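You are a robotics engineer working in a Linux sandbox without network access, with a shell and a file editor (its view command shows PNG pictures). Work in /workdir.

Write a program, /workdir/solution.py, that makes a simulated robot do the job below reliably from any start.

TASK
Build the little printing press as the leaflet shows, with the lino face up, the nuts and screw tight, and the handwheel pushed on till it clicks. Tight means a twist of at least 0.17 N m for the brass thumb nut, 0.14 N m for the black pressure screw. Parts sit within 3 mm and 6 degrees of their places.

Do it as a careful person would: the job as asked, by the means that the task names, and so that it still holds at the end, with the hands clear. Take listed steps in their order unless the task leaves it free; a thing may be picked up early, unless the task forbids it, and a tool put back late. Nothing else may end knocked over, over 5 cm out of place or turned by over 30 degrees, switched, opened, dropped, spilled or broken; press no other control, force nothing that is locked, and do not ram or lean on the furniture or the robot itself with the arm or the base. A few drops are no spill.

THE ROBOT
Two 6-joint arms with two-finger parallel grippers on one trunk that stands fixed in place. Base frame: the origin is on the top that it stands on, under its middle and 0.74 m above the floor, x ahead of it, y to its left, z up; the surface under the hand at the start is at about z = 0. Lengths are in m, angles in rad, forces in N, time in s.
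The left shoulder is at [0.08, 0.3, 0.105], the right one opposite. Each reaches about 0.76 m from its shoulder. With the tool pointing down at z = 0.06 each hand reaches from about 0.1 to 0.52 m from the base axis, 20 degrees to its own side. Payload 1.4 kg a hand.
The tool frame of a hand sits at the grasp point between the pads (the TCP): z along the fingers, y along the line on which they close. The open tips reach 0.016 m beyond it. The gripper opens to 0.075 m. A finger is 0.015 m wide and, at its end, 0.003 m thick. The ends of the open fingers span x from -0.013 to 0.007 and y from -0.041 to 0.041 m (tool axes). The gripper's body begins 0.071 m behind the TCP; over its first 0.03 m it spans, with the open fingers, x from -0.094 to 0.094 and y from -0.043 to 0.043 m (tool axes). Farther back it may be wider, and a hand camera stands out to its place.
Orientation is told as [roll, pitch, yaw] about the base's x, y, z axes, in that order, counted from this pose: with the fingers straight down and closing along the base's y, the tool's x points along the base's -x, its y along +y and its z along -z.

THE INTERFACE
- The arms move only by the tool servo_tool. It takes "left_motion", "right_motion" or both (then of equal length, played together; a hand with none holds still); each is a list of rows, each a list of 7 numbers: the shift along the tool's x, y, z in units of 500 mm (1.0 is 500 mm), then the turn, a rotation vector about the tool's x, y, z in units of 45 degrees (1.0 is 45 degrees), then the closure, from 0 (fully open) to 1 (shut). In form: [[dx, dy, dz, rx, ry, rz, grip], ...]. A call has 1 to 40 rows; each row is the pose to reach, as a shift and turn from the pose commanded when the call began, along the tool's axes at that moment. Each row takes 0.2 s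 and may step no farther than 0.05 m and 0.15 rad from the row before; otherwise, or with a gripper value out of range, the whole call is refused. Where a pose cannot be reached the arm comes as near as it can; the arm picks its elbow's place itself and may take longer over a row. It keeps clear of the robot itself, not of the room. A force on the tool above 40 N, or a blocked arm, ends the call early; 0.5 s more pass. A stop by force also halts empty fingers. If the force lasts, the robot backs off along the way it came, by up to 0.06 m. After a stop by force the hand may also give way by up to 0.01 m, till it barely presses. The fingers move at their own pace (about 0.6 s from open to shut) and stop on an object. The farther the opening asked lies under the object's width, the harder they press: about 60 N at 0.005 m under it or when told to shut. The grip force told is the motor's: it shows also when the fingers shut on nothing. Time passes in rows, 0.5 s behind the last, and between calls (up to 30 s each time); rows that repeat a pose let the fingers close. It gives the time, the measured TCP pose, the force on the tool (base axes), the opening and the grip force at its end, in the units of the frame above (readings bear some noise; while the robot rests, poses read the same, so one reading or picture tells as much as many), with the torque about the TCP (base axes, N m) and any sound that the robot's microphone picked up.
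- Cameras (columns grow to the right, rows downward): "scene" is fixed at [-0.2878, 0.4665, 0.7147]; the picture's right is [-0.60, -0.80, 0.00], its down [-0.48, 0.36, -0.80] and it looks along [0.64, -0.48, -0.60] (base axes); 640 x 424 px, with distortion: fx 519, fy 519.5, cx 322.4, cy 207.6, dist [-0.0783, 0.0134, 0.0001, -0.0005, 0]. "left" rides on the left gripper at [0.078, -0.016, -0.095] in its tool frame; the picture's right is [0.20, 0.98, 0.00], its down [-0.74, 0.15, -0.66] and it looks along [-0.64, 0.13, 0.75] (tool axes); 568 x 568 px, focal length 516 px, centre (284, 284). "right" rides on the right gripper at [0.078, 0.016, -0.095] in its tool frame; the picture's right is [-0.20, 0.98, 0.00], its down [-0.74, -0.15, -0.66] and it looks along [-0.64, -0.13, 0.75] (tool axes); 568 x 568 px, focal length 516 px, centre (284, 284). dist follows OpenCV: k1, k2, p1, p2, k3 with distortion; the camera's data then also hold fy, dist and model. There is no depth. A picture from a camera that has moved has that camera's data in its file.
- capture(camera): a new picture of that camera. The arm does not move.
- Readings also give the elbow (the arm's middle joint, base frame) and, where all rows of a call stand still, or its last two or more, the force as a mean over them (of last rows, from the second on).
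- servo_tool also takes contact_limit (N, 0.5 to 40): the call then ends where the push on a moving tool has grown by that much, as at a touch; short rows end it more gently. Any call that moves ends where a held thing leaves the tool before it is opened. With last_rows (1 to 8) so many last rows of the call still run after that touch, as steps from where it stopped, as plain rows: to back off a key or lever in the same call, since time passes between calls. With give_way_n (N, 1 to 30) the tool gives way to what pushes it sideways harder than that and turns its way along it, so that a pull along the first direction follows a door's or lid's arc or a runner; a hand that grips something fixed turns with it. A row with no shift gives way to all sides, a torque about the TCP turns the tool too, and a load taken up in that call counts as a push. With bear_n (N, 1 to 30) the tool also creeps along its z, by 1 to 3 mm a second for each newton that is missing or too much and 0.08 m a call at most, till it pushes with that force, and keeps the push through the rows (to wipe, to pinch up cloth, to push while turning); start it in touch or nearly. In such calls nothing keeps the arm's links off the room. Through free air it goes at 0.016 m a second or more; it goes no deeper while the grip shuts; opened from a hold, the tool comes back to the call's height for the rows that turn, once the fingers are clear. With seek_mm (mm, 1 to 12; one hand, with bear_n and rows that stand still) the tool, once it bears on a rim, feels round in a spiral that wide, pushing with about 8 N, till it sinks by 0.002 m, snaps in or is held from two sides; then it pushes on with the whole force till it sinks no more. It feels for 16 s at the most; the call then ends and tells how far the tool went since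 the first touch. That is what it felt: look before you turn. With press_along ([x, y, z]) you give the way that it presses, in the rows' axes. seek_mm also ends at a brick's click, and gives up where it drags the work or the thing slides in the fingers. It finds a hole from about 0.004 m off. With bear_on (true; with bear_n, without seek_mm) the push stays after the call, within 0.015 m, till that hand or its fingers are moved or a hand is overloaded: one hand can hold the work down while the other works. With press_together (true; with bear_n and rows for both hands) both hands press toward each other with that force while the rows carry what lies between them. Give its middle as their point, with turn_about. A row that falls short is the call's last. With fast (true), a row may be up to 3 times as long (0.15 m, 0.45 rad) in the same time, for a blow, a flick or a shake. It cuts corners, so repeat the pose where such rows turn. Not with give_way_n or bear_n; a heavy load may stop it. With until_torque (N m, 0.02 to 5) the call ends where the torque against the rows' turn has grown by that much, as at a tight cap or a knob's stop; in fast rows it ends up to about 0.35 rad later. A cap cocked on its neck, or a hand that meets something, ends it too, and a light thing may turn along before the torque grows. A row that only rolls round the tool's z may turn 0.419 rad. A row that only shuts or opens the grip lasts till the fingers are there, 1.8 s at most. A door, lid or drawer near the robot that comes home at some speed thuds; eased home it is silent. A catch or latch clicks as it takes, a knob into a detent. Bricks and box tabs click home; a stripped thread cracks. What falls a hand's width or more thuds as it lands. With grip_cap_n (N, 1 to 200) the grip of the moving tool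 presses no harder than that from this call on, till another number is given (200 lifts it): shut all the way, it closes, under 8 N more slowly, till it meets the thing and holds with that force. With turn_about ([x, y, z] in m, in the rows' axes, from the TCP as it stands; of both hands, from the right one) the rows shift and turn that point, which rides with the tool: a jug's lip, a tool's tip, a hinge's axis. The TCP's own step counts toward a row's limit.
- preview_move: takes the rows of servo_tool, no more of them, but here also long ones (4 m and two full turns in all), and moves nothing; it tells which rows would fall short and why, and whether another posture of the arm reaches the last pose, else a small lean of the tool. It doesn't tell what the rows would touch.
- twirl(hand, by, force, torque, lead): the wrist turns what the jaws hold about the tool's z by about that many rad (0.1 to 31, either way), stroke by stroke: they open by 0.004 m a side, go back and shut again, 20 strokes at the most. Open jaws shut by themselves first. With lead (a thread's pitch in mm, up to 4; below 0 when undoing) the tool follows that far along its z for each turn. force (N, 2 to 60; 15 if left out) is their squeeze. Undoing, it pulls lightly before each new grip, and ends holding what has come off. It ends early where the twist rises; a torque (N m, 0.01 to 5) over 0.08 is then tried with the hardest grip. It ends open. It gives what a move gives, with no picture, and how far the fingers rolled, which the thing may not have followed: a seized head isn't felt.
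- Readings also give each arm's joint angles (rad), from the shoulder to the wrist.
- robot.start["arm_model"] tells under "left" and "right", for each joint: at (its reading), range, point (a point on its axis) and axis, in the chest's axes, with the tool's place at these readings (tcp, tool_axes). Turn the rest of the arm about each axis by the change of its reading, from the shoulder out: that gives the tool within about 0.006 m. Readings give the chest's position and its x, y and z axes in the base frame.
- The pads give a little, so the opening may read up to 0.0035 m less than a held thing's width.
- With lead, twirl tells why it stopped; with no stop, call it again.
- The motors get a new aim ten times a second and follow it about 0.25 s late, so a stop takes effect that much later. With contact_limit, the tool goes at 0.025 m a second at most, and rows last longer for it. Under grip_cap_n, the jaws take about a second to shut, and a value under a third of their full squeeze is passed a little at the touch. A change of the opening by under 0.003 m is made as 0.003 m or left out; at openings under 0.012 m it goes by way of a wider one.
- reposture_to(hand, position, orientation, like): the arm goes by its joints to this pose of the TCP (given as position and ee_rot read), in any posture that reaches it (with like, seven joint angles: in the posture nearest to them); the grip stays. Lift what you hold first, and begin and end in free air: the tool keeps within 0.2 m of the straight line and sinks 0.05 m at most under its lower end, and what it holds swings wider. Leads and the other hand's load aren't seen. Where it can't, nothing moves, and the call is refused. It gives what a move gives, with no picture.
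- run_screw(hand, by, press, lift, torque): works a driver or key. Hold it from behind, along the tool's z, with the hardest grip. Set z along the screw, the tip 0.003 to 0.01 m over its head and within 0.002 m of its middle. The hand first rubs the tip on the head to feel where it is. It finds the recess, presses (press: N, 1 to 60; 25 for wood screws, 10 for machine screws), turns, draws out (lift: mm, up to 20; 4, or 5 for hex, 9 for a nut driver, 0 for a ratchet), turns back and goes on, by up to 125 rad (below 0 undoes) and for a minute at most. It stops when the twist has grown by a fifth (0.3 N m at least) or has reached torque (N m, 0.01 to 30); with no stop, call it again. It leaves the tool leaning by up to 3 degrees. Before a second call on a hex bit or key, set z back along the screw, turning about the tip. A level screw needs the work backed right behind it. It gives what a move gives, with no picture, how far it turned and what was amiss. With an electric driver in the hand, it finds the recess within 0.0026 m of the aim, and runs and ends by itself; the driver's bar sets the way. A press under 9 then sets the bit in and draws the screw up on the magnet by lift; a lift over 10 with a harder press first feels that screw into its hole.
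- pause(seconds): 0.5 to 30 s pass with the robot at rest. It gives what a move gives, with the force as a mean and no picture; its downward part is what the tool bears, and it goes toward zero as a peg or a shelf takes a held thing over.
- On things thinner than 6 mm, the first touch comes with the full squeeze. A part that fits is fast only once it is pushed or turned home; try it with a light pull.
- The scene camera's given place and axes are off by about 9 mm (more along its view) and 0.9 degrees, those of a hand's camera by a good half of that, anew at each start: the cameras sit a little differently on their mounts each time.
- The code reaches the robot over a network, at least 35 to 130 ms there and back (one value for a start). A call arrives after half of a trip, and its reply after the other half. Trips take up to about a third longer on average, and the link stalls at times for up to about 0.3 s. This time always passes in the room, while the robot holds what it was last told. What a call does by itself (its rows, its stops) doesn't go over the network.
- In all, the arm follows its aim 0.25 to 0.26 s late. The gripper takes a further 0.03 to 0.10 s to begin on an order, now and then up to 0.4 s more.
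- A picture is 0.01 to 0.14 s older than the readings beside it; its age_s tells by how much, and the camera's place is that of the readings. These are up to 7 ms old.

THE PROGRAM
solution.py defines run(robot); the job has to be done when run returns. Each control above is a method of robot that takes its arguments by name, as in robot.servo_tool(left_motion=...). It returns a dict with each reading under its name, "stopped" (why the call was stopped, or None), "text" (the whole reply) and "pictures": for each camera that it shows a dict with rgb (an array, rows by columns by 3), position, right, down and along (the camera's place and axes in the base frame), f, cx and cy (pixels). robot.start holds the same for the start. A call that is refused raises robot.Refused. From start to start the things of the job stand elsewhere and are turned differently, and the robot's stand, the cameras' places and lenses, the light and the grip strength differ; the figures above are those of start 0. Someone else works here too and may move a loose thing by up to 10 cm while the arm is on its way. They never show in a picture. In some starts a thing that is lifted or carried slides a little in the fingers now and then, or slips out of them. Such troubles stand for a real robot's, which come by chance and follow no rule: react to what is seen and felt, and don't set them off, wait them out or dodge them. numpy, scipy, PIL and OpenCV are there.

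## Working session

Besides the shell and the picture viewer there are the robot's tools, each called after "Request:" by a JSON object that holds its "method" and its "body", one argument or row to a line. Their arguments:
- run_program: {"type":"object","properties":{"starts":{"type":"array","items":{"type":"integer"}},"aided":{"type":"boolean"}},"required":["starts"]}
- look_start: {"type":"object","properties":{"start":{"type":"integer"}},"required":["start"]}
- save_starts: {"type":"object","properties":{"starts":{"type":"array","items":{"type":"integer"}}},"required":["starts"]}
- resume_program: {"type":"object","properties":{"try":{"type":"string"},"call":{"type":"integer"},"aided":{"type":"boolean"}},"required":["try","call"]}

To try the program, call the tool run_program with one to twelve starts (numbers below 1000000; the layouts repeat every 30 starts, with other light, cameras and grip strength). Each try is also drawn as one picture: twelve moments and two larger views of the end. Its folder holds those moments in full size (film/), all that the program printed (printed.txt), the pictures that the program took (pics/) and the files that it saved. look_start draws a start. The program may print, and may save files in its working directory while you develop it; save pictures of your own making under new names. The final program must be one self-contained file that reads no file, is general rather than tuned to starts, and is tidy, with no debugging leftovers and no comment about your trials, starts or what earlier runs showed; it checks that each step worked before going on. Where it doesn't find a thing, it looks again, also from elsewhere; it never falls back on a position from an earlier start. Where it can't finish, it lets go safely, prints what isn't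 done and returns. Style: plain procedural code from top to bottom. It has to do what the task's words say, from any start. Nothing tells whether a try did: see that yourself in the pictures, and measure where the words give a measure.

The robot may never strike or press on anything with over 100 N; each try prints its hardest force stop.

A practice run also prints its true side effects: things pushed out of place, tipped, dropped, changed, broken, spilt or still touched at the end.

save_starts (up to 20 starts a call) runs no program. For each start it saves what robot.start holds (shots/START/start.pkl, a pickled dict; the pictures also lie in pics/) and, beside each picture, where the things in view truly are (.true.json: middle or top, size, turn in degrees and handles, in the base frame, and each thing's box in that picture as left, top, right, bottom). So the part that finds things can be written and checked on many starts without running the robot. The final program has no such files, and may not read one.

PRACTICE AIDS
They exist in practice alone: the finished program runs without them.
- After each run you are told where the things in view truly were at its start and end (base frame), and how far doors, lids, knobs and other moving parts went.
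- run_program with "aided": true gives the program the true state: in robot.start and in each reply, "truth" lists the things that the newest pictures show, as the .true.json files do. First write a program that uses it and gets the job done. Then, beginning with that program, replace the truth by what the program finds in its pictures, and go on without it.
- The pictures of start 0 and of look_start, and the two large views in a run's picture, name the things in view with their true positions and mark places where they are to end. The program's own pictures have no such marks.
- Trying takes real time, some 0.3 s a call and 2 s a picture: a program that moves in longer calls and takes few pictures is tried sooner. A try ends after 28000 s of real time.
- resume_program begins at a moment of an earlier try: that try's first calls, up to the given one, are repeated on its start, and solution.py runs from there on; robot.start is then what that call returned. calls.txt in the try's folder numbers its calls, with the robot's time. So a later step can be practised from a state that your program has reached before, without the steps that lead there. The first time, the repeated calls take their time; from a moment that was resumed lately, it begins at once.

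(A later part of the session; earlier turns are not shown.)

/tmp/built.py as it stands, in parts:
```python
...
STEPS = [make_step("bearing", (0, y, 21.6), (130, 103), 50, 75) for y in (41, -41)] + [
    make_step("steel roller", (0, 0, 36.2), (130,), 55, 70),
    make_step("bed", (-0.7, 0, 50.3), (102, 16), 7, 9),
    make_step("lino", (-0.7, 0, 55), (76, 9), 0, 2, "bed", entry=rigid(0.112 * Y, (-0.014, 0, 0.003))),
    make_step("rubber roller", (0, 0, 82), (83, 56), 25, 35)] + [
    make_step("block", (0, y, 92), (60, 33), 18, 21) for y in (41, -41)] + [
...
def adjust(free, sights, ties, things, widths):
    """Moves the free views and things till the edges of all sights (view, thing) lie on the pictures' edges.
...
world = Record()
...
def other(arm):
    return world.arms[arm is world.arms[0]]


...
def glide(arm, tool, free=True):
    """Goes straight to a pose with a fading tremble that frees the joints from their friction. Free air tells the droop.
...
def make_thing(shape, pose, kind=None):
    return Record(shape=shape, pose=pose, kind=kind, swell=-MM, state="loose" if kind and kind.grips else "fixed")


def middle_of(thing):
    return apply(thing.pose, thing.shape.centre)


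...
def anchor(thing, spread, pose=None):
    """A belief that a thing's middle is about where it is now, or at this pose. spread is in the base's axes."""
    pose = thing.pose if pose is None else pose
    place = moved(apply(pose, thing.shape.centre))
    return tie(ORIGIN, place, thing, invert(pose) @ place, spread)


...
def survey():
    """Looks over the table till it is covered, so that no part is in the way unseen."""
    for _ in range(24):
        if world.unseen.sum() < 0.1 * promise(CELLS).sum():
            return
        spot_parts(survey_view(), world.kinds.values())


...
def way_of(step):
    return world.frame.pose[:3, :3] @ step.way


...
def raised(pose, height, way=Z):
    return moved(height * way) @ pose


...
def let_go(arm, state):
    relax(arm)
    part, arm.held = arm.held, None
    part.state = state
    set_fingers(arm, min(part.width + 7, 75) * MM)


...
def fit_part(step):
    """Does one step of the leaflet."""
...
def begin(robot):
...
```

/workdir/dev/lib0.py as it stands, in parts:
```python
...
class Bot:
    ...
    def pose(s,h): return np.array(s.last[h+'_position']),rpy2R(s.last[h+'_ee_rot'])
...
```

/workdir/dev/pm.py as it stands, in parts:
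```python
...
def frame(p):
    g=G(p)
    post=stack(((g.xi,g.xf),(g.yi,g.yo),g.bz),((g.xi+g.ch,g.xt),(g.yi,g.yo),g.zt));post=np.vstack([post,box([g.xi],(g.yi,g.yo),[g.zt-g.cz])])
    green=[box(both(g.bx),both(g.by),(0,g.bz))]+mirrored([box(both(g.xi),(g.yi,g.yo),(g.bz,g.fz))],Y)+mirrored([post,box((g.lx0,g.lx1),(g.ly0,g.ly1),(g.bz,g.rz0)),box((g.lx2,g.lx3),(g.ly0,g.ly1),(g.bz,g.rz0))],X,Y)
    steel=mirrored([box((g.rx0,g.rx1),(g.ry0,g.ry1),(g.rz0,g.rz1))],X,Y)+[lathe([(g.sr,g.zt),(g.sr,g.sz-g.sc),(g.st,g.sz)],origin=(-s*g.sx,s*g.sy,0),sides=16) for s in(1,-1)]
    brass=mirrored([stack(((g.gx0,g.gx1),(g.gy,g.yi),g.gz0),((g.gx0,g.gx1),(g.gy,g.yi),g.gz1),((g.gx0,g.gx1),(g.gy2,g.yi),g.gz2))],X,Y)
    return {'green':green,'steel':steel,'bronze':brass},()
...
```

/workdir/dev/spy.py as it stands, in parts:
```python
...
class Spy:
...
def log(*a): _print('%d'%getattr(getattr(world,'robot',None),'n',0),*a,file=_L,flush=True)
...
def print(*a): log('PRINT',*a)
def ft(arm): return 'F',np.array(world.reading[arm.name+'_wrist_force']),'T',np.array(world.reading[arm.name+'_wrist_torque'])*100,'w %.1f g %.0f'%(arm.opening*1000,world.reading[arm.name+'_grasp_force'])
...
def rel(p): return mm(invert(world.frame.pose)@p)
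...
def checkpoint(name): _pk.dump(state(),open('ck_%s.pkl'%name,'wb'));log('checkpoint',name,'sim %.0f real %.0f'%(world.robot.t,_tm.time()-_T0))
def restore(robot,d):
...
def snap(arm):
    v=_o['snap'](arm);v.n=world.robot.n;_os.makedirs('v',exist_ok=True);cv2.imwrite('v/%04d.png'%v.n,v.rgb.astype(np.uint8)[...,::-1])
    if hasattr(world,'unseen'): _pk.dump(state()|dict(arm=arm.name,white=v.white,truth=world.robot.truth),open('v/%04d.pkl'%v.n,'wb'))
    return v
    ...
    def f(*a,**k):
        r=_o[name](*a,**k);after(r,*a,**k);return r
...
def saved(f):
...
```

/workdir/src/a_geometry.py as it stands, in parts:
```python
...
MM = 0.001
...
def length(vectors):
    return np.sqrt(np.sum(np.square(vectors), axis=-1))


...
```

```bash
cd /workdir; cat src/i_handling.py src/j_screwing.py src/k_job.py src/z_run.py
```

```text
# ---------------------------------------------------------------- taking and putting down

IN_HAND = np.array([2, 0.5, 2, 1, 4, 1])
ON_FRAME = (1, 1, 0.3, 0.2, 0.2, 0.7)


def raised(pose, height, way=Z):
    return moved(height * way) @ pose


def tool_of(arm):
    return tool_at(arm, arm.joints)


def withdraw(arm, height, way=Z):
    """Draws the hand straight back, as far as the arm allows."""
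    lifts = np.array([raised(tool_of(arm), lift, way) for lift in np.linspace(0, max(height, MM), 12)])
    fine = np.isfinite(strain(arm, joints_for(arm, lifts), 0))
    follow(arm, line_to(arm, lifts[max(np.append(fine, False).argmin() - 1, 0)]))


def stray(part, pose):
    """How far a part's corners lie from where they would at a pose, or at any that looks the same."""
    corners = part.shape.cloud
    return length(apply_all(pose @ part.kind.twins, corners) - apply(part.pose, corners)).max(1).min()


def nearest_twin(kind, pose, like):
    """The pose that looks the same as pose and is turned most like another."""
    twins = pose @ kind.twins
    twin = twins[np.sum(twins[:, :3, :3] * like[:3, :3], axis=(1, 2)).argmax()]
    if kind.round:
        old, new = like[:3, :3] @ kind.axis, twin[:3, :3] @ kind.axis
        twin[:3, :3] = (rigid(unit(np.cross(old, new)) * angle_between(old, new)) @ like)[:3, :3]
    return twin


def refit(view, part, spread):
    """Fits a part anew near its known pose. Tells whether it shows there."""
    known = part.pose
    score, share = best_fit(view, part, [known], spread)
    seen = score > 0.66 and share > 0.25 and tint_score(view, part, scenery()) > 0.4
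    part.pose = nearest_twin(part.kind, part.pose, known) if seen else known
    return seen


def hand_tie(view, part, spread):
    return tie(view, invert(view.arm.eye), part, part.grasp, spread)


def fit_held(view, slack=1):
    """Finds how the part sits in the fingers of the hand that took a picture. Gives the fit's score."""
    part, fits = view.arm.held, []
    tool = view.pose @ invert(view.arm.eye)
    strays = world.chance.normal(size=(40, 6)) * IN_HAND * slack * np.repeat([MM, PI / 180], 3)
    poses = np.array([tool @ untwist(step) @ invert(part.grasp) for step in strays])
    for part.pose in [tool @ invert(part.grasp)] + [pose for _, pose in slide(view, part.shape, poses, 4, 1)[:3]]:
        adjust([part], [(view, part)], [hand_tie(view, part, IN_HAND * slack)], scenery(), np.geomspace(5, 1, 8))
        fits.append((fit_score(view, part, scenery())[0], part.pose))
        if fits[-1][0] > 0.85:
            break
    score, pose = max(fits, key=lambda fit: fit[0])
    part.pose = nearest_twin(part.kind, pose, tool @ invert(part.grasp))
    part.grasp = invert(part.pose) @ tool
    return score


def pick(arm, part, grasp):
    """Takes a part. The hand's camera leads the fingers round it."""
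    park(other(arm))
    set_fingers(arm, grasp.opening * MM)
    way = way_out(part.pose @ grasp.pose)
    world.failures.append(part.pose @ grasp.pose)
    travel(arm, joints_for(arm, raised(part.pose @ grasp.pose, HOVER, way)))
    try:
        for height, spread in ((HOVER / 2, (10, 10, 5, 4, 4, 6)), (0, (2, 2, 2, 2, 2, 2))):
            known = part.pose
            if not refit(snap(arm), part, spread) or stray(part, known) > 0.02:
                raise Trouble("the %s is not where it was seen" % part.kind.name)
            short = glide(arm, raised(part.pose @ grasp.pose, height, way), height > 0) @ way
        if short > 4 * MM:
            raise Trouble("the fingers do not get round the %s" % part.kind.name)
        part.grasp, part.width = invert(part.pose) @ tool_of(arm), grasp.width
        set_fingers(arm, 0)
        if abs(arm.opening / MM + 1 - grasp.width) > 3:
            set_fingers(arm, grasp.opening * MM)
            raise Trouble("the fingers did not close well on the %s" % part.kind.name)
        part.grasp[:3, 3] -= part.grasp[:3, 1] * ((part.grasp[:3, 3] - grasp.pose[:3, 3]) @ part.grasp[:3, 1])
        arm.held, part.state = part, "held"
    finally:
        withdraw(arm, HOVER, Z if arm.held else way)
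    fit_held(snap(arm))
    world.failures.pop()


def let_go(arm, state):
    relax(arm)
    part, arm.held = arm.held, None
    part.state = state
    set_fingers(arm, min(part.width + 7, 75) * MM)


def held_grasp(part):
    return Record(poses=part.grasp[None], widths=[part.width], openings=[part.width])


def put_down(arm, poses):
    """Puts the held part on the board, in the first of these poses that the hand has room for."""
    part = arm.held
    maps = maps_around(part, 2, 8)
    for drop, pose in itertools.product((4 * MM, 25 * MM), poses):
        costs, _ = grasp_costs(arm, part.kind, held_grasp(part), pose, maps, [HOVER * Z, drop * Z], drop, True)
        if np.isfinite(costs).any():
            tool = pose @ part.kind.twins[costs.argmin()] @ part.grasp
            park(other(arm))
            travel(arm, joints_for(arm, raised(tool, HOVER)))
            advance(arm, raised(tool, -6 * MM))
            let_go(arm, "loose")
            return withdraw(arm, HOVER)
    raise Trouble("there is no place to put the %s down" % part.kind.name)


# ---------------------------------------------------------------- setting parts in

def landmarks(view):
    """The frame, and those of its parts that show in a view."""
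    return [world.frame] + [part for part in world.parts if part.state == "fitted" and share_in_sight(view, part) > 0.3]


def register(view):
    """Corrects a view's pose, and with it the arm's, by the press in it. Tells whether the press shows."""
    known, marks, fits = view.pose, landmarks(view), []
    belief = tie(ORIGIN, known, view, HERE, (4, 4, 4, 1, 1, 1))
    for shift in likely_shifts(view, marks, scenery(), 0.009) + [np.zeros(3)]:
        view.pose = moved(-shift) @ known
        adjust([view], [(view, mark) for mark in marks], [belief], scenery(), np.geomspace(5, 1, 8))
        scores, shares = np.transpose([fit_score(view, mark, scenery()) for mark in marks])
        fits.append((np.average(scores, weights=shares * [len(mark.shape.edges) for mark in marks] + 1e-6), view.pose))
        if fits[-1][0] > 0.78:
            break
    score, pose = max(fits, key=lambda fit: fit[0])
    view.pose = pose if score > 0.64 else known
    view.score = score
    if score > 0.72 and min(length(sighting[0] - view.joints) for sighting in view.arm.sightings) > 0.15:
        note_sighting(view)
    move_view(view, view.pose)
    return score > 0.64


def move_view(view, pose):
    arm = view.arm
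    view.pose, arm.offset = pose, pose @ invert(camera_at(arm, view.joints)) @ arm.offset
    if arm.held:
        arm.held.pose = tool_of(arm) @ invert(arm.held.grasp)


def watch(arm, path):
    """Brings the other hand's camera to where it sees the held part from the side, clear of the arm's path."""
    part, watcher = arm.held, other(arm)
    swept = balls(arm, path).reshape(-1, 3)
    own = unit(camera_at(arm, arm.joints)[:3, 3] - middle_of(part))

    def dislike(joints, ways):
        room = ball_gap(balls(watcher, joints), RADII, swept, np.tile(RADII, len(path)))
        return np.where(room > 0.015, 4 * (ways @ own) ** 2 + 4 * (ways[:, 2] - 0.4) ** 2, np.inf)

    set_fingers(watcher, FULL_OPENING)
    return look_at(watcher, part, 0.19 + part.shape.radius / 2, 0.37, dislike)


def measure(arm, views, base):
    """Finds the held part and its base in the frame, from the hand's own picture and the other's."""
    part = arm.held
    views = [view for view in views if register(view) or view.arm is arm]
    fit_held(views[0])
    ties = [tie(ORIGIN, view.pose, view, HERE, (1, 1, 1, 0.3, 0.3, 0.3)) for view in views] + [hand_tie(views[0], part, IN_HAND)]
    bases = [base] * (base is not world.frame)
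    ties += [anchor(base, ON_FRAME) for base in bases]
    adjust([part] + views + bases, list(itertools.product(views, [part, world.frame] + bases)), ties, scenery(), np.geomspace(5, 1, 8))
    tool = views[0].pose @ invert(arm.eye)
    part.grasp = invert(nearest_twin(part.kind, part.pose, tool @ invert(part.grasp))) @ tool
    for view in views:
        move_view(view, view.pose)


def line_up(arm, step, entry, gate, tolerance):
    """Brings the held part to a gate before its place, till both cameras see it in line."""
    part, watcher = arm.held, other(arm)
    for attempt in range(6):
        glide(arm, raised(base_pose(step) @ entry, gate, way_of(step)) @ part.grasp)
        if shows(watcher, part):
            side = snap(watcher)
        else:
            side = watch(arm, line_to(arm, base_pose(step) @ entry @ part.grasp, 0.03))
        measure(arm, [snap(arm), side], base_of(step))
        misses = apply(part.pose, part.shape.cloud) - apply(base_pose(step) @ entry, part.shape.cloud)
        if length(np.cross(misses, way_of(step))).max() < tolerance * (1 + 0.2 * attempt):
            return
    raise Trouble("the %s cannot be lined up" % part.kind.name)


def set_in(arm, step):
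    """Carries the held part to its place, sets it in and lets go."""
    part, way = arm.held, way_of(step)
    costs, stops = seat_costs(arm, part.kind, held_grasp(part), step, maps_around(part, 1, 4))
    if not np.isfinite(costs.min()):
        raise Trouble("the %s does not sit well in the fingers" % part.kind.name)
    entry, stop = step.entry @ part.kind.twins[costs.argmin()], stops.ravel()[costs.argmin()] - MM

    def tool_out(height):
        return raised(base_pose(step) @ entry, height, way) @ part.grasp

    def still_out():
        return (tool_of(arm) - tool_out(0))[:3, 3] @ way

    park(other(arm))
    travel(arm, joints_for(arm, tool_out(step.gates[0] + 0.005)))
    try:
        line_up(arm, step, entry, step.gates[0], 3 * MM)
        for attempt in range(6):
            line_up(arm, step, entry, step.gates[-1], MM)
            aside = moved(np.cross(world.chance.normal(size=3), way) * 0.25 * MM * attempt)
            if step.name == "handwheel":
                return push_on(arm, step, tool_out(0))
            if glide(arm, aside @ tool_out(max(step.gates[-1] - 0.012, stop)), False) @ way < 2.5 * MM:
                if still_out() < stop + 3 * MM or advance(arm, tool_out(stop)) < 5 * MM:
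                    glide(arm, tool_out(stop), False)
            if still_out() < step.guided:
                return let_go(arm, "set")
        world.failures.append(tool_out(0))
        raise Trouble("the %s does not go in" % part.kind.name)
    finally:
        withdraw(arm, step.gates[0] + 0.005 - still_out(), way)


def shows(arm, thing):
    view = foreseen(arm, arm.joints)
    return length(view.pose[:3, 3] - middle_of(thing)) < 0.4 and share_in_sight(view, thing) > 0.35


def offset_from(part, place):
    """The shift of a part's middle from a place, and the way that its top leans, both in the axes of the place."""
    relative = invert(nearest_twin(part.kind, place, part.pose)) @ part.pose
    turn = place[:3, :3].T @ nearest_twin(part.kind, place, part.pose)[:3, :3]
    return turn @ (apply(relative, part.shape.centre) - part.shape.centre), turn @ twist(relative)[3:]


def is_at(part, place):
    shift, turn = offset_from(part, place)
    return length(shift) < 2.2 * MM and abs(shift[2]) < 1.5 * MM and length(turn) < np.radians(4)


def check_place(part, step, place):
    """Looks at a part and its base, and once more from elsewhere if the part seems off. Tells whether it is at a place."""
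    bases = without([base_of(step)], [world.frame])
    guesses = [base_pose(step) @ place, nearest_twin(part.kind, part.pose, base_pose(step) @ place)]
    part.pose, tried, views = guesses[0], [np.zeros(3)], []
    for attempt, arm in enumerate(sorted(world.arms, key=lambda arm: (not shows(arm, part), -arm.opening)) * 2):
        before = part.pose
        if attempt == 0 and shows(arm, part):
            view = snap(arm)
        else:
            park(other(arm))
            set_fingers(arm, FULL_OPENING)
            view = look_at(arm, part, 0.19 + part.shape.radius / 2, 0.33, lambda joints, ways: 2 * (ways @ np.array(tried).T).max(1))
        tried.append(unit(view.pose[:3, 3] - middle_of(part)))
        score, share = best_fit(view, part, guesses, (2, 2, 4, 2, 2, 2)) if register(view) else (0, 0)
        if score < 0.7 or share < 0.25:
            part.pose = before
            continue
        views.append(view)
        beliefs = [anchor(part, [0.5] * 6, nearest_twin(part.kind, guesses[0], part.pose))] + [anchor(base, ON_FRAME) for base in bases]
        adjust([part] + bases, list(itertools.product(views, [part] + bases)), beliefs, scenery(), (5, 4, 3, 2, 1.5, 1, 1))
        part.pose = nearest_twin(part.kind, part.pose, guesses[0])
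        if is_at(part, base_pose(step) @ place) or len(views) > 1:
            break
    if not views:
        forget(part)
        raise Trouble("the %s is not seen in its place" % part.kind.name)
    return is_at(part, base_pose(step) @ place)


def poking_pose(part, point, way, distance):
    """An arm and a pose in which its shut fingertips touch a point of a part, with room to push on."""
    before, after = (widened(height_map(obstacles(apart)), 1) for apart in (None, part))
    tips = fingers_shape(0).corners[fingers_shape(0).corners[:, 2] > 0.015]
    yaw, pitch, roll = world.chance.uniform(-1, 1, (3, 4000)) * [[PI], [1.2], [0.6]]
    tools = spin(2, yaw) @ spin(1, pitch) @ spin(0, roll) @ TOOL_DOWN
    ends = apply_all(tools, tips - tips.mean(0))
    tools[:, :3, 3] = point - tools[:, :3, :3] @ tips.mean(0) - way * (ends @ way).max(1)[:, None]
    costs = np.array([reach_costs(arm, tools, [HOVER * Z - 0.006 * way, distance * way]) for arm in world.arms]) - tools[:, :3, 2] @ way
    for a, k in zip(*np.unravel_index(np.argsort(costs, axis=None)[:np.isfinite(costs).sum()], costs.shape)):
        points = apply(tools[k], hand_points(world.arms[a].side, 0, 0))
        if min(headroom(before, points - 0.006 * way), headroom(after, points + distance * way)) > 1.5 * MM:
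            return world.arms[a], tools[k]
    raise Trouble("the fingertips do not get at the %s" % part.kind.name)


def bring_tips(arm, tool, way):
    """Brings the shut fingertips to just before a pose in which they touch something."""
    park(other(arm))
    set_fingers(arm, 0)
    travel(arm, joints_for(arm, raised(tool, HOVER * Z - 0.006 * way, 1)))
    for height in (HOVER / 3, 0):
        register(snap(arm))
        glide(arm, raised(tool, height * Z - 0.006 * way, 1))
    register(snap(arm))


def push_home(part, step):
    """Pushes a part that stands off its place along one axis. A flat one is slid toward its lower side."""
    seat = base_pose(step) @ step.seat
    part.pose = nearest_twin(part.kind, part.pose, seat)
    shift, turn = offset_from(part, seat)
    if step.name in ("bed", "lino"):
        shift = (shift + 0.03 * np.cross(Z, turn)) * (X + Y)
    back = np.sign(shift) * (np.abs(shift) == np.abs(shift).max())
    way = -seat[:3, :3] @ back
    face = part.shape.centre + back * (part.shape.high - part.shape.centre)
    path = apply(seat, face) - apply(part.pose, face)
    distance = max(path @ way, 0) + (1.2 * MM if step.name == "lino" else 0.2 * MM)
    arm, tool = poking_pose(part, apply(part.pose, face) + (path - way * (path @ way)) / 3, way, distance)
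    bring_tips(arm, tool, way)
    glide(arm, raised(tool, distance, way), False)
    withdraw(arm, 0.012, -way)
    withdraw(arm, HOVER + 0.03)
    part.pose = moved(distance * way) @ part.pose


# ---------------------------------------------------------------- screwing down
# The wrist cannot hold the hand upright over the press, so the hand leans and swings round the part's axis.

TIP_CORNERS = fingers_shape(0).corners[fingers_shape(0).corners[:, 2] > 0.015]
KNURLS = {"nut": (22, 5.5), "screw": (30, 35)}
SWING = np.radians(7.5)


def turning_pose(part, step):
    """The arm, its pose on the part's base point and the angle for the longest easy stroke."""
    width, height = KNURLS[step.name]
    heights, best = widened(height_map(obstacles(part)), 4), (np.inf,)
    seat = base_pose(step)[:3, :3] @ step.seat[:3, 3] + base_pose(step)[:3, 3]
    for arm, lean in itertools.product(world.arms, np.radians(np.arange(-60, 61, 5))):
        tool = rigid(lean * Y) @ TOOL_DOWN
        ends = apply(tool, TIP_CORNERS) * (X + Z)
        tools = spin(2, -SWING * np.arange(48)) @ moved(height * MM * Z - ends[ends[:, 2].argmin()]) @ tool
        costs = reach_costs(arm, moved(seat) @ tools, [0 * Z, (part.pose[2, 3] - seat[2] + 0.012) * Z])
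        fine = np.isfinite(costs)
        costs[fine] += 99 * (headroom(heights, apply_all(moved(seat) @ tools[fine], hand_points(arm.side, width, width + 24))) < 3 * MM)
        worst = np.maximum.accumulate([np.roll(costs, -k) for k in range(21)])[4:] + 40 / np.arange(4, 21)[:, None] + abs(lean)
        count, first = np.unravel_index(worst.argmin(), worst.shape)
        best = min(best, (worst.min(), arm, tools[first], (count + 4) * SWING), key=lambda choice: choice[0])
    if best[0] > 50:
        raise Trouble("the hands have no room to turn the %s" % step.name)
    return best[1:]


def swung(tool, point, angles, shift):
    """A pose turned clockwise about the upright through a point, and shifted in step with the turn."""
    return [moved(shift * (k + 1) / len(angles)) @ turned_about(point, -angle * Z) @ tool for k, angle in enumerate(angles)]


def screw_down(part, step):
    """Turns a part down its thread stroke by stroke: lightly till it resists, then slowly and firmly till it is tight."""
    arm, grasp, span = turning_pose(part, step)
    width = KNURLS[step.name][0]
    park(other(arm))
    set_fingers(arm, (width + 24) * MM)
    travel(arm, joints_for(arm, moved(part.pose[:3, 3] + 0.012 * Z) @ grasp))
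    drift, stops, turned = np.zeros(3), 0, 0
    try:
        while turned < 12 * 2 * PI:
            if not refit(snap(arm), part, (3, 3, 3, 0.3, 0.3, 0.3) if turned == 0 else (0.5, 0.5, 1, 0.3, 0.3, 0.3)) and turned == 0:
                raise Trouble("the %s is not seen between the fingers" % step.name)
            point = part.pose[:3, 3]
            glide(arm, moved(point) @ grasp)
            set_fingers(arm, 0, 40 if stops else 18)
            if abs(arm.opening / MM + 1 - width) > 3:
                raise Trouble("the fingers did not close well on the %s" % step.name)
            start, droop = tool_of(arm), arm.droop
            angles = np.linspace(0, span / 2, 25)[1:] if stops else np.linspace(0, span, int(span / 0.11) + 2)[1:]
            path = swung(start, point, angles, drift * angles[-1] / span - 2 * MM * Z)
            follow(arm, postures_for(arm, path), until_torque=1.5 * step.twist if stops else 0.14)
            stopped, angle = "torque" in (world.reading["stopped"] or ""), -twist(tool_of(arm) @ invert(start))[5]
            log('stroke',stops,stopped,'%.2f'%angle,'h %.1f'%((point-(base_pose(step)@step.seat)[:3,3])[2]*1000),(tool_of(arm) - turned_about(point, -angle * Z) @ start)[:3, 3]*1000,*ft(arm))
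            if angle > 0.8 * span:
                drift = (drift + (tool_of(arm) - turned_about(point, -angle * Z) @ start)[:3, 3] * (X + Y)) / 2
            arm.droop = droop
            relax(arm)
            set_fingers(arm, (width + 24) * MM)
            stops, turned = (stops + 1 if stops < 2 or angle < 0.4 else 2) * stopped, turned + max(angle, 0.3)
            if stops == 3:
                return True
            follow(arm, postures_for(arm, swung(raised(start, 4 * MM), point, np.arange(max(angle, 0.1), 0, -0.11), 0 * Z)))
    finally:
        set_fingers(arm, (width + 24) * MM)
        withdraw(arm, 0.04)
    return False


# ---------------------------------------------------------------- the job

def empty_hands():
    for arm in world.arms:
        if arm.held:
            put_down(arm, table_poses(arm.held))


def settle(part, step):
    """Brings a part that was set in all the way home."""
    tight = not step.twist
    for attempt in range(6):
        if check_place(part, step, step.seat if attempt else step.entry) and tight and (attempt or step.direct):
            part.state, part.step = "fitted", step
            return
        shift, turn = offset_from(part, base_pose(step) @ step.seat)
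        if length(turn) > 0.3 or length(shift[:2]) > (4 * MM if step.twist else 25 * MM):
            break
        if step.twist:
            tight = screw_down(part, step)
        else:
            push_home(part, step)
    part.state, part.credit = "loose", 2
    raise Trouble("the %s does not sit in its place" % step.name)


def fit_part(step):
    """Does one step of the leaflet."""
    part = None
    for attempt in range(12):
        try:
            empty_hands()
            if not part or part.state != "set":
                part = find(world.kinds[step.name])
                arm, grasp, downs = plan(part, step, 2.5 + attempt)
                pick(arm, part, grasp)
                if downs:
                    put_down(arm, downs)
                    continue
                set_in(arm, step)
            settle(part, step)
            return map_ground()
        except Trouble as trouble:
            print(trouble)
    raise Trouble("the %s could not be fitted" % step.name)

def begin(robot):
    world.robot, world.kinds, world.chance = robot, make_kinds(), np.random.default_rng(0)
    world.arms = [make_arm(robot.start, name) for name in ("left", "right")]
    world.fixtures, world.parts, world.failures, world.mistakes, world.margin = [], [], [], [], 0.035
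    take(robot.start)
    for arm in world.arms:
        arm.aim, arm.sample = arm.joints, make_view(robot.start["pictures"][arm.name], HERE)
        find_fingers(arm, [arm.sample])
    find_frame()
    for arm in world.arms:
        calibrate(arm)
    world.margin, world.unseen, world.looker = 0.012, promise(CELLS), None
    map_ground()
```

```bash
cd /workdir; cat dev/spy.py dev/x4.py dev/ed.py dev/mk.py dev/stop10.py dev/st.py dev/lg dev/cl.py
```

```text
import pickle as _pk,time as _tm,traceback as _tb,os as _os,glob as _gl
np.set_printoptions(precision=1,suppress=True,linewidth=200)
class Spy:
    def __init__(s,robot): s.r=robot;s.start=robot.start;s.Refused=robot.Refused;s.log=[];s.truth=None;s.n=0;s.t=0
    def __getattr__(s,name):
        def call(**kw):
            assert _tm.time()-_T0<LIMIT,'time is up'
            r=getattr(s.r,name)(**kw);s.n+=1;s.truth=r.get('truth',s.truth);s.t=r.get('time',s.t)
            if r.get('stopped'): log('STOPPED',r['stopped'])
            if name!='capture' and any(w in r.get('text','') for w in ('sound','click','thud','crack','heard')): log('SOUND',[l for l in r['text'].split('\n') if any(w in l for w in ('sound','click','thud','crack','heard'))])
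            s.log.append((name,kw,{k:v for k,v in r.items() if k!='pictures'}));return r
        return call
LIMIT=5000;_T0=_tm.time();_L=open('log.txt','w');_last=[None]
def log(*a): _print('%d'%getattr(getattr(world,'robot',None),'n',0),*a,file=_L,flush=True)
_print=print
def print(*a): log('PRINT',*a)
def ft(arm): return 'F',np.array(world.reading[arm.name+'_wrist_force']),'T',np.array(world.reading[arm.name+'_wrist_torque'])*100,'w %.1f g %.0f'%(arm.opening*1000,world.reading[arm.name+'_grasp_force'])
def mm(T): return np.r_[twist(T)[:3]*1000,np.degrees(twist(T)[3:])]
def rel(p): return mm(invert(world.frame.pose)@p)
def state():
    return dict(n=world.robot.n,frame=world.frame.pose,unseen=world.unseen,margin=world.margin,failures=world.failures,
      arms=[{k:v for k,v in vars(a).items() if k not in('held','sample')}|dict(held=next((i for i,p in enumerate(world.parts) if p is a.held),None),sample=Record(f=a.sample.f,size=a.sample.size,centre=a.sample.centre)) for a in world.arms],
      parts=[{k:v for k,v in vars(p).items() if k not in('kind','shape')}|dict(kind=p.kind.name) for p in world.parts])
def checkpoint(name): _pk.dump(state(),open('ck_%s.pkl'%name,'wb'));log('checkpoint',name,'sim %.0f real %.0f'%(world.robot.t,_tm.time()-_T0))
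def restore(robot,d):
    if isinstance(d,str): d=_pk.load(open(_gl.glob(d)[0],'rb'))
    world.robot,world.kinds,world.chance=robot,make_kinds(),np.random.default_rng(0);robot.n=d['n']
    world.frame=make_thing(frame_shape(),d['frame'],None);world.fixtures=[world.frame,make_thing(board_shape(),d['frame']),make_thing(surroundings_shape(),d['frame'])]
    world.unseen,world.margin,world.failures,world.looker=d['unseen'],d['margin'],d['failures'],None;world.mistakes=[]
    world.parts=[Record(**p|dict(kind=world.kinds[p['kind']],shape=world.kinds[p['kind']].shape)) for p in d['parts']]
    world.arms=[Record(**a|dict(held=None if a['held'] is None else world.parts[a['held']])) for a in d['arms']]
    for p in world.parts:
        if p.state=='fitted': p.step=min((s for s in STEPS if s.name==p.kind.name),key=lambda s:length((world.frame.pose@s.seat-p.pose)[:3,3]))
    map_ground()
_o=dict(globals())
def snap(arm):
    v=_o['snap'](arm);v.n=world.robot.n;_os.makedirs('v',exist_ok=True);cv2.imwrite('v/%04d.png'%v.n,v.rgb.astype(np.uint8)[...,::-1])
    if hasattr(world,'unseen'): _pk.dump(state()|dict(arm=arm.name,white=v.white,truth=world.robot.truth),open('v/%04d.pkl'%v.n,'wb'))
    return v
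def draw(view,things,tag=''):
    im=(255*(view.rgb/255.)**0.6).astype(np.uint8);U=[edge_pixels(view,invert(view.pose)@t.pose,seen_edges(view,t,scenery()))[1] for t in things]
    u=project(view,apply(invert(view.pose)@things[0].pose,things[0].shape.cloud));c=(u.min(0)+u.max(0))/2;r=min(284,(u.max(0)-u.min(0)).max()*0.7+40);c=(c.clip(r,568-r)-r).astype(int);r=int(2*r)
    im=cv2.resize(im[c[1]:c[1]+r,c[0]:c[0]+r],(400,400),interpolation=cv2.INTER_CUBIC if r<400 else cv2.INTER_AREA)
    for k,uv in enumerate(U):
        for u in uv: cv2.circle(im,tuple((((u-c+0.5)*400/r-0.5)*16).astype(int)),12,[(255,0,255),(0,255,255),(255,255,0)][k%3],-1,cv2.LINE_AA,4)
    im=np.ascontiguousarray(im[::-1,::-1]);cv2.putText(im,'%d%s %s'%(view.n,view.arm.name[0],tag),(3,16),0,0.55,(255,255,0),2);_os.makedirs('o',exist_ok=True);cv2.imwrite('o/%04d.jpg'%view.n,im[...,::-1])
def hook(name,after):
    if name not in _o: return
    def f(*a,**k):
        r=_o[name](*a,**k);after(r,*a,**k);return r
    globals()[name]=f
sc=lambda v,p:'%.2f/%.2f/%.2f'%(*fit_score(v,p,scenery()),tint_score(v,p,scenery()))
hook('refit',lambda r,v,p,s:(log('refit',r,sc(v,p),rel(p.pose)),draw(v,[p],'refit')))
hook('examine',lambda r,v,p:(log('examine',p.kind.name,'%.2f'%p.credit,sc(v,p),rel(p.pose)),draw(v,[p],'examine')))
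hook('fit_held',lambda r,v,*a:(_last[0] is not None and abs(_last[0].n-v.n)<2 or log('held %.2f'%r,mm(v.arm.held.grasp)),draw(v,[v.arm.held],'held')))
hook('register',lambda r,v:(_last.__setitem__(0,v),r or (log('register failed %.2f'%v.score,sc(v,world.frame)),draw(v,[world.frame],'register'))))
def _m(r,arm,views,base):
    p=arm.held;log('measure',*[sc(v,p)[:9]+':'+sc(v,world.frame)[:4] for v in views],rel(p.pose),'grasp',mm(p.grasp)[:3])
    for v in views: draw(v,[p,world.frame]+[base]*(base is not world.frame),'measure')
hook('measure',_m)
hook('plan',lambda r,p,s,t:log('plan',p.kind.name,r[0].name,'cost %.1f'%r[1].cost,'w',r[1].width,mm(r[1].pose),len(r[2])))
hook('advance',lambda r,arm,*a:log('advance short %.1f'%(r*1000),'F',np.array(world.reading[arm.name+'_wrist_force'])))
hook('glide',lambda r,arm,tool,free=True:log('  glide' if free else '  press',r*1000,*([] if free else ['F',np.array(world.reading[arm.name+'_wrist_force'])])))
hook('poking_pose',lambda r,p,*a:log('poke',r[0].name,a[-1]*1000,rel(r[1])[:3],r[1][:3,2]))
hook('set_fingers',lambda r,arm,o,*k:o==0 and not k and log('fingers %.0f -> %.1f'%(o*1000,arm.opening*1000)))
hook('turning_pose',lambda r,*a:log('turning',r[0].name,'lean %.0f span %.0f'%(np.degrees(np.arccos(-r[1][2,2])),np.degrees(r[2]))))
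hook('check_place',lambda r,p,s,pl:(log('seat',p.kind.name,r,sc(_last[0],p),rel(p.pose),rel(base_pose(s))[:3] if s.base else ''),draw(_last[0],[p,world.frame],'seat')))
def saved(f):
    def run(robot):
        spy=Spy(robot);t0=_tm.time();c0=_tm.process_time()
        try: f(spy)
        except Exception: _print(_tb.format_exc()[-500:]);log(_tb.format_exc())
        _print('real %.0f s cpu %.0f s calls %d'%(_tm.time()-t0,_tm.process_time()-c0,spy.n))
        if type(robot).__name__!='Fake': _pk.dump(spy.log,open('calls.pkl','wb'))
    return run
def ft(arm): return 'F',np.array(world.reading[arm.name+'_wrist_force']),'T',np.array(world.reading[arm.name+'_wrist_torque'])*100,'w %.1f g %.0f'%(arm.opening*1000,world.reading[arm.name+'_grasp_force'])
def screw_down(arm,step,goal):
    part=arm.held;centre=(base_pose(step)@step.seat)[:3,3];checkpoint('screw%d'%world.robot.n)
    def tool(angle,height): return raised(turned_about(centre,-angle*Z)@goal,height)
    def now():
        d=tool_of(arm)@invert(goal);return -twist(d)[5],(apply(d,centre)-centre)*1000
    one=held_grasp(part);one.poses=(invert(base_pose(step)@step.seat)@goal)[None]
    c=grasp_costs(arm,part.kind,one,base_pose(step)@step.seat,maps_around(part,1,4),[Z*step.gates[-1],0*Z],0,True)[0]
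    span=max(turning_costs(c)[1][0,0],3)*PI/12;log('span',span)
    glide(arm,tool(0,step.gates[-1]-0.008),False);a,h=now();log('touch',h,*ft(arm));h=h[2]*MM
    for k in range(45):
        n=int(span/0.12)+1
        ok=follow(arm,postures_for(arm,[tool(span*(i+1)/n,h-2.5*MM) for i in range(n)]),until_torque=0.1,grip_cap_n=15)
        a,e=now();log('stroke',k,ok,'%.2f'%a,e,*ft(arm));h=e[2]*MM
        if not ok and h<4*MM or h<-3*MM: break
        if k in(0,3): 
            p0=tool_of(arm);glide(arm,raised(p0,4*MM),False);log('pull',now()[1],*ft(arm));glide(arm,p0,False)
        relax(arm);set_fingers(arm,(part.width+8)*MM)
        follow(arm,postures_for(arm,[tool(a*(1-(i+1)/n),max(h,0)) for i in range(n)]))
        if k%3==0:
            arm.held=None;part.pose=raised(base_pose(step)@step.seat,h);v=snap(other(arm));keep=other(arm).offset
            if register(v): refit(v,part,(1,1,3,2,2,2))
            arm.held=part
        set_fingers(arm,0);set_fingers(arm,0)
    checkpoint('snug%d'%world.robot.n)
    relax(arm);set_fingers(arm,(part.width+8)*MM);follow(arm,postures_for(arm,[tool(a*(1-(i+1)/n),max(h,0)) for i in range(n)]));set_fingers(arm,0,grip_cap_n=200);set_fingers(arm,0);log('hard',*ft(arm))
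    ok=follow(arm,postures_for(arm,[tool(0.025*(i+1),h) for i in range(40)]),until_torque=0.22);log('tighten',ok,now(),*ft(arm))
    let_go(arm)
def push_on(arm,step,goal):
    checkpoint('wheel%d'%world.robot.n);way=way_of(step)
    for d in (9,6,3,0,-3,-6,-10,-14,-18,-22):
        e=glide(arm,raised(goal,d*MM,way),False);log('push',d,*ft(arm))
        v=snap(other(arm));f=make_thing(world.frame.shape,world.frame.pose,world.frame.kind);adjust([f],[(v,f)],[anchor(f,(5,5,1,1,1,3))],world.parts,np.geomspace(7,1,10));m=rel(f.pose);log('frame',m)
        if 'click' in world.reading['text'] or length(m[:3])>3: break
    let_go(arm)
def explore(robot):
    begin(robot);checkpoint('cal');survey();checkpoint('survey')
    for p in world.parts: log(p.kind.name,'%.2f'%p.credit,(middle_of(p)-world.frame.pose[:3,3])*1000)
    for k,step in enumerate(STEPS[:STOP]):
        try: fit_part(step)
        except Trouble as t:
            print(t)
            if step.name!='lino': break
        checkpoint('s%d'%k)
STOP=14
run=saved(explore)
def sub(f,a,b,every=False):
    f='/workdir/'+f;s=open(f).read();assert a in s,(f,a);open(f,'w').write(s.replace(a,b) if every else s.replace(a,b,1))
def cut(f,a,b,new=''):
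    f='/workdir/'+f;s=open(f).read();i=s.index(a);j=s.index(b,i+1) if b else len(s);open(f,'w').write(s[:i]+new+s[j:])
A,B,C,CS,D,E,F,G,H,I,J,Z=['src/'+n+'.py' for n in 'a_geometry b_shapes c_vision c_with_search d_arms e_motion f_looking g_finding h_planning i_handling j_screwing z_run'.split()]
import sys,glob
src=''.join(open(f).read() for f in sorted(glob.glob('/workdir/src/*.py')))
for f in sys.argv[1:]: src+='\n\n'+open('/workdir/dev/'+f).read()
open('/workdir/solution.py','w').write(src)
STOP=10
# offline: load the program with a saved state.  from st import *; v=state_at(dir,n)
import sys,os; sys.path.insert(0,'/workdir/dev')
from dv import *
import glob as _g
_src=''.join(open(f).read() for f in sorted(_g.glob('/workdir/src/*.py')))
open('/tmp/built.py','w').write(_src);exec(compile(_src,'/tmp/built.py','exec'),globals())
def rundir(d): return d if '/' in d else _g.glob('/workdir/runs/%s*'%d.replace(':','_start'))[0]
def load_state(d):
    world.kinds,world.chance=getattr(world,'kinds',None) or make_kinds(),np.random.default_rng(0)
    if not hasattr(world,'_sh'): world._sh=frame_shape(),board_shape(),surroundings_shape()
    world.fixtures=[make_thing(s,d['frame']) for s in world._sh];world.frame=world.fixtures[0]
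    world.unseen,world.margin,world.failures,world.looker=d['unseen'],d['margin'],d['failures'],None;world.mistakes=[]
    world.parts=[Record(**p|dict(kind=world.kinds[p['kind']],shape=world.kinds[p['kind']].shape)) for p in d['parts']]
    world.arms=[Record(**a|dict(held=None if a['held'] is None else world.parts[a['held']])) for a in d['arms']]
    map_ground()
def state_at(run,n):
    r=rundir(run);d=pickle.load(open(f'{r}/v/{n:04d}.pkl','rb'));load_state(d);arm=[a for a in world.arms if a.name==d['arm']][0]
    rgb=cv2.imread(f'{r}/v/{n:04d}.png')[...,::-1]
    v=add_screens(make_view(dict(rgb=rgb,f=arm.sample.f,cx=arm.sample.centre[0]+.5,cy=arm.sample.centre[1]+.5),camera_at(arm,arm.joints)),arm,arm.joints)
    v.arm,v.joints,v.white,v.truth,v.n=arm,arm.joints,d['white'],d['truth'],n;return v
def mm(T): return np.r_[twist(T)[:3]*1000,np.degrees(twist(T)[3:])].round(1)
def rel(p): return mm(invert(world.frame.pose)@p)
#!/bin/bash
# lg RUN:START lo hi [pattern]
d=$(ls -d /workdir/runs/${1/:/_start} | head -1)
awk -v a=${2:-0} -v b=${3:-99999} '$1+0>=a && $1+0<=b' $d/log.txt | grep -aE "${4:-.}" | sed -E 's/ +/ /g; s/\[ /[/g; s/ \]/]/g; s/([0-9])\.([] ])/\1\2/g' | cut -c1-${W:-150}
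# python cl.py RUN:START lo hi   raw calls
import sys,pickle,glob,numpy as np
np.set_printoptions(precision=1,suppress=True,linewidth=200)
L=pickle.load(open(glob.glob('/workdir/runs/%s*/calls.pkl'%sys.argv[1].replace(':','_start'))[0],'rb'));off=int(sys.argv[5]) if len(sys.argv)>5 else 0
for i in range(int(sys.argv[2]),int(sys.argv[3])+1):
    name,kw,r=L[i-1-off]
    if name=='capture': continue
    h='left' if 'left_motion' in kw else 'right';rows=kw.get(h+'_motion',[])
    print(i,h[0],len(rows),'t%.0f'%r['time'],np.array(r[h+'_position'])*1000,'w %.1f g %.0f'%(r[h+'_gripper_width']*1000,r[h+'_grasp_force']),'F',np.array(r[h+'_wrist_force']),r['stopped'] or '',*([r['text'][:int(sys.argv[4])]] if len(sys.argv)>4 and int(sys.argv[4]) else []))
```

```bash
cd /workdir; ls runs/021_start7 runs/021_start7/film | head -60; dev/lg 021:7 440 560 | head -70; grep -n "" runs/021_start7/calls.txt | sed -n '515,525p' | cut -c1-200
```

```text
runs/021_start7:
calls.pkl
calls.txt
ck_cal.pkl
ck_s0.pkl
ck_s1.pkl
ck_s10.pkl
ck_s2.pkl
ck_s3.pkl
ck_s4.pkl
ck_s5.pkl
ck_s6.pkl
ck_s7.pkl
ck_s8.pkl
ck_s9.pkl
ck_screw544.pkl
ck_screw619.pkl
ck_screw743.pkl
ck_screw844.pkl
ck_screw906.pkl
ck_snug567.pkl
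ck_snug794.pkl
ck_survey.pkl
film
film.png
log.txt
o
pics
printed.txt
solution.py
v

runs/021_start7/film:
00_0s.png
01_63s.png
02_169s.png
03_282s.png
04_440s.png
05_850s.png
06_1051s.png
07_1444s.png
08_1781s.png
09_2203s.png
10_3029s.png
11_3272s.png
442 measure 0.84/0.59:0.85 0.88/0.54:0.87 [-1 -40 153.7 0.2 -0.3 -0] grasp [-8.5 0.2 19.8]
443 glide [-0.5 0.3 0.6]
445 measure 0.85/0.60:0.83 0.87/0.55:0.84 [-0.9 -40.7 125.2 -0.1 -0.1 0.1] grasp [-8.3 0.2 19.8]
446 press [-0.5 0.1 -0] F [-1.1 -1.3 -1.4]
447 advance short 2.1 F [1.5 2.1 6]
448 press [0 -0.2 2.3] F [1.6 0.7 1.9]
450 fingers 25 -> 25.2
452 seat block True 0.85/0.74/0.91 [-0.3 -41.5 92.1 -0.2 0.1 -0]
452 checkpoint s7 sim 1072 real 1324
455 examine yoke 1.37 0.85/1.00/1.00 [19.9 166 9 0.1 0.3 -0.2]
455 plan yoke left cost 1.8 w 28 [-0 5.9 18.5 114.9 114.9 -22.9] 0
456 fingers 40 -> 40.0
458 refit True 0.91/0.63/1.00 [19.4 166.3 8 0.2 -0.8 -0.1]
459 glide [0.8 -0.9 0.3]
460 refit True 0.85/0.89/0.93 [19.4 163.8 7.1 -0.8 -0.9 -0.4]
461 press [0.2 -0.2 0.5] F [-1.5 0.3 0.8]
462 fingers 0 -> 27.4
464 held 0.72 [-0.5 5.5 18.8 114.8 113.9 -22.1]
466 glide [0.6 1.2 -2.5]
470 measure 0.77/0.72:0.65 0.52/0.81:0.78 [0.5 1.5 150.3 1.9 -1.1 1.1] grasp [0.2 3.8 17.9]
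471 glide [-0 0.4 -3.9]
473 measure 0.72/0.73:0.82 0.77/0.73:0.76 [0.4 1.2 122.6 0.2 0.9 -0.7] grasp [0.2 4.3 17.8]
474 glide [0.5 0.3 -1.3]
476 measure 0.70/0.73:0.89 0.77/0.77:0.76 [0.9 0.7 123.3 0.1 0.1 0.1] grasp [0.2 4.3 17.8]
477 glide [-0.1 0.5 0.3]
479 measure 0.71/0.73:0.86 0.79/0.76:0.76 [-0.2 0.7 125.2 -0 0.5 0.2] grasp [0.2 4.1 17.6]
480 press [-0.3 -0.1 2.2] F [4 -3.2 -0.3]
481 advance short 3.0 F [4 -4.6 4.8]
482 press [-0.2 0 3.4] F [2.1 -1.7 0.4]
484 fingers 35 -> 35.6
486 seat yoke True 0.82/0.84/0.80 [0.5 0.3 108.2 0 -0.5 -0.2]
486 checkpoint s8 sim 1142 real 1417
489 examine bridge 1.49 0.99/0.80/0.98 [74.4 -120.6 -1.5 -0.6 0.5 98.1]
489 plan bridge right cost 2.0 w 52 [-0 -7.6 18.3 114.9 114.9 -22.9] 0
490 fingers 64 -> 63.8
492 refit True 0.97/0.64/0.97 [73.2 -119.3 -2.1 -0.8 0.5 98.2]
493 glide [0.1 0.8 0.1]
494 refit True 0.98/0.80/1.00 [72.9 -119.7 -1.9 -0.2 -0.2 98.2]
495 press [0.8 0.2 0.5] F [0.8 1 1.2]
496 fingers 0 -> 51.2
498 held 0.98 [-0 -8.5 18.9 115 114.6 -22.6]
500 glide [0.6 -0.3 -2.9]
504 register failed 0.44/0.02/0.00
504 measure 0.97/0.89:0.46 0.99/0.76:0.76 [1.6 0.7 156.1 0.7 1.5 179.6] grasp [-0 -8.4 19]
505 glide [0.1 -0.2 -3.6]
507 measure 0.97/0.89:0.66 0.38/0.74:0.72 [3.1 -1 148.7 0.1 -0.1 179.8] grasp [-0 -8.5 19]
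508 glide [2 0.5 -0.5]
510 register failed 0.51/0.02/0.00
510 measure 0.95/0.89:0.51 0.36/0.79:0.69 [1.6 -0.4 148 -0.3 0.4 180] grasp [-0 -8.5 19]
511 glide [1.4 -0.3 0.3]
513 measure 0.97/0.89:0.68 0.94/0.81:0.76 [-0.7 0.9 146.1 -0.4 1 180] grasp [-0 -8.5 19]
514 press [-0.3 0.1 -0.7] F [3.5 2.3 0.8]
515 advance short 1.9 F [4.2 4 2.6]
516 press [-0.4 -0 1.7] F [0.3 0.2 -2]
518 fingers 59 -> 59.4
520 seat bridge True 0.97/0.95/0.55 [0.6 -0 122.1 -0.2 0 -0.1]
520 checkpoint s9 sim 1218 real 1535
523 examine nut 1.34 0.94/1.00/0.96 [64.1 -364.6 -1.4 -1.1 4.6 -0.2]
523 plan nut right cost 3.0 w 22 [-5.2 -1.4 18.3 -19.6 148.9 5.3] 0
524 fingers 34 -> 33.3
526 refit True 0.92/1.00/0.96 [64 -365.2 -0.8 -2 3.9 -0.2]
527 glide [1.4 0.5 1.1]
528 refit True 0.85/1.00/0.96 [63.8 -363.8 -0.9 -1.2 3 -0.2]
529 press [-1.3 0.6 0.9] F [-1.3 0.3 -0.2]
530 fingers 0 -> 20.7
532 held 0.73 [-5.8 -1.6 19.2 -19.5 149.8 5.2]
534 glide [0.4 0.1 -1.7]
538 measure 0.74/0.65:0.78 0.76/0.34:0.90 [-17.2 43.1 157.1 0.5 -0.3 89.8] grasp [-6.2 -1.6 19.5]
539 glide [-0.5 -0.7 -1.7]
541 measure 0.73/0.65:0.63 0.61/0.30:0.89 [-19.2 39.9 147.9 -0.3 0.7 89.9] grasp [-5.1 -1.6 19.1]
515:515 1210.2 s servo_tool
516:516 1214.0 s servo_tool
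517:517 1214.8 s servo_tool
518:518 1216.2 s servo_tool
519:519 1217.7 s servo_tool
520:520 1217.8 s capture
521:521 1224.2 s servo_tool
522:522 1228.2 s servo_tool
523:523 1228.3 s capture
524:524 1232.2 s servo_tool
525:525 1233.7 s servo_tool
```

View /workdir/start0/pics/000_scene.png

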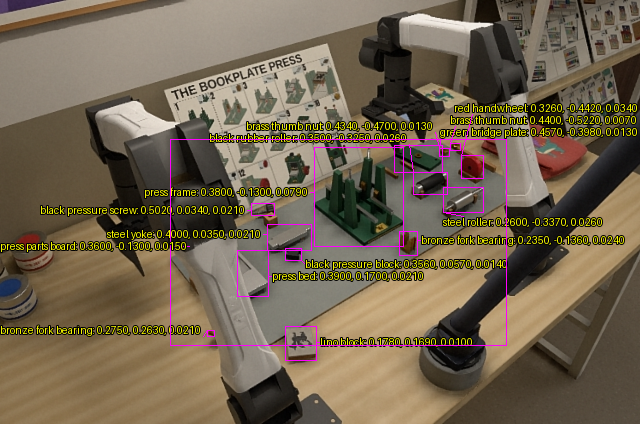

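```bash
cd /workdir; cat > dev/x4.py <<'EOF'
def push_on(arm,step,goal):
    checkpoint('wheel%d'%world.robot.n);way=way_of(step)
    for d in (12,9,6,3,0,-3,-6,-10,-14,-18,-22):
        e=glide(arm,raised(goal,d*MM,way),False);log('push',d,*ft(arm))
        v=snap(other(arm));f=make_thing(world.frame.shape,world.frame.pose,world.frame.kind);adjust([f],[(v,f)],[anchor(f,(5,5,1,1,1,3))],world.parts,np.geomspace(7,1,10));m=rel(f.pose);log('frame',m)
        if 'click' in world.reading['text'] or length(m[:3])>3: break
    let_go(arm,'set');raise RuntimeError('end of the experiment')
def steps(first):
    for k,step in list(enumerate(STEPS))[first:STOP]:
        try: fit_part(step)
        except Trouble as t:
            print(t)
            if step.name!='lino' and k<10: break
        checkpoint('s%d'%k)
def explore(robot):
    if RESUME:
        restore(robot,RESUME[0]);return steps(RESUME[1])
    begin(robot);checkpoint('cal');survey();checkpoint('survey')
    for p in world.parts: log(p.kind.name,'%.2f'%p.credit,(middle_of(p)-world.frame.pose[:3,3])*1000)
    steps(0)
STOP=14;RESUME=None
run=saved(explore)
EOF
echo "RESUME=('/workdir/runs/021_start7/ck_s9.pkl',10);LIMIT=2000" > dev/r.py
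export OMP_NUM_THREADS=1 OPENBLAS_NUM_THREADS=1
mkdir -p /tmp/w; cd /tmp/w; rm -rf *; timeout 550 python /workdir/dev/fake.py 24 spy.py x4.py stop10.py 2>&1 | tail -8; grep -aE "PRINT|checkpoint|Error" log.txt | cut -c1-150 | tail -20
```

```text
  !! 235 left lino hits bed by 2.5
  !! 249 right hand hits lino by 2.8
  !! 276 right rubber roller hits frame by 2.0
  !! 276 right rubber roller hits lino by 2.4
  !! 306 right block hits frame by 2.1
  !! 389 left yoke hits block by 2.1
real 176 s cpu 176 s calls 418
rows 3271 pictures 136
178 checkpoint s2 sim 0 real 68
208 checkpoint s3 sim 0 real 75
252 checkpoint s4 sim 0 real 88
280 checkpoint s5 sim 0 real 99
310 checkpoint s6 sim 0 real 105
364 checkpoint s7 sim 0 real 127
393 checkpoint s8 sim 0 real 133
396 PRINT there is no way to take the bridge to its place
398 PRINT there is no way to take the bridge to its place
400 PRINT there is no way to take the bridge to its place
402 PRINT there is no way to take the bridge to its place
404 PRINT there is no way to take the bridge to its place
406 PRINT there is no way to take the bridge to its place
408 PRINT there is no way to take the bridge to its place
410 PRINT there is no way to take the bridge to its place
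412 PRINT there is no way to take the bridge to its place
414 PRINT there is no way to take the bridge to its place
416 PRINT there is no way to take the bridge to its place
418 PRINT there is no way to take the bridge to its place
418 PRINT the bridge could not be fitted
```

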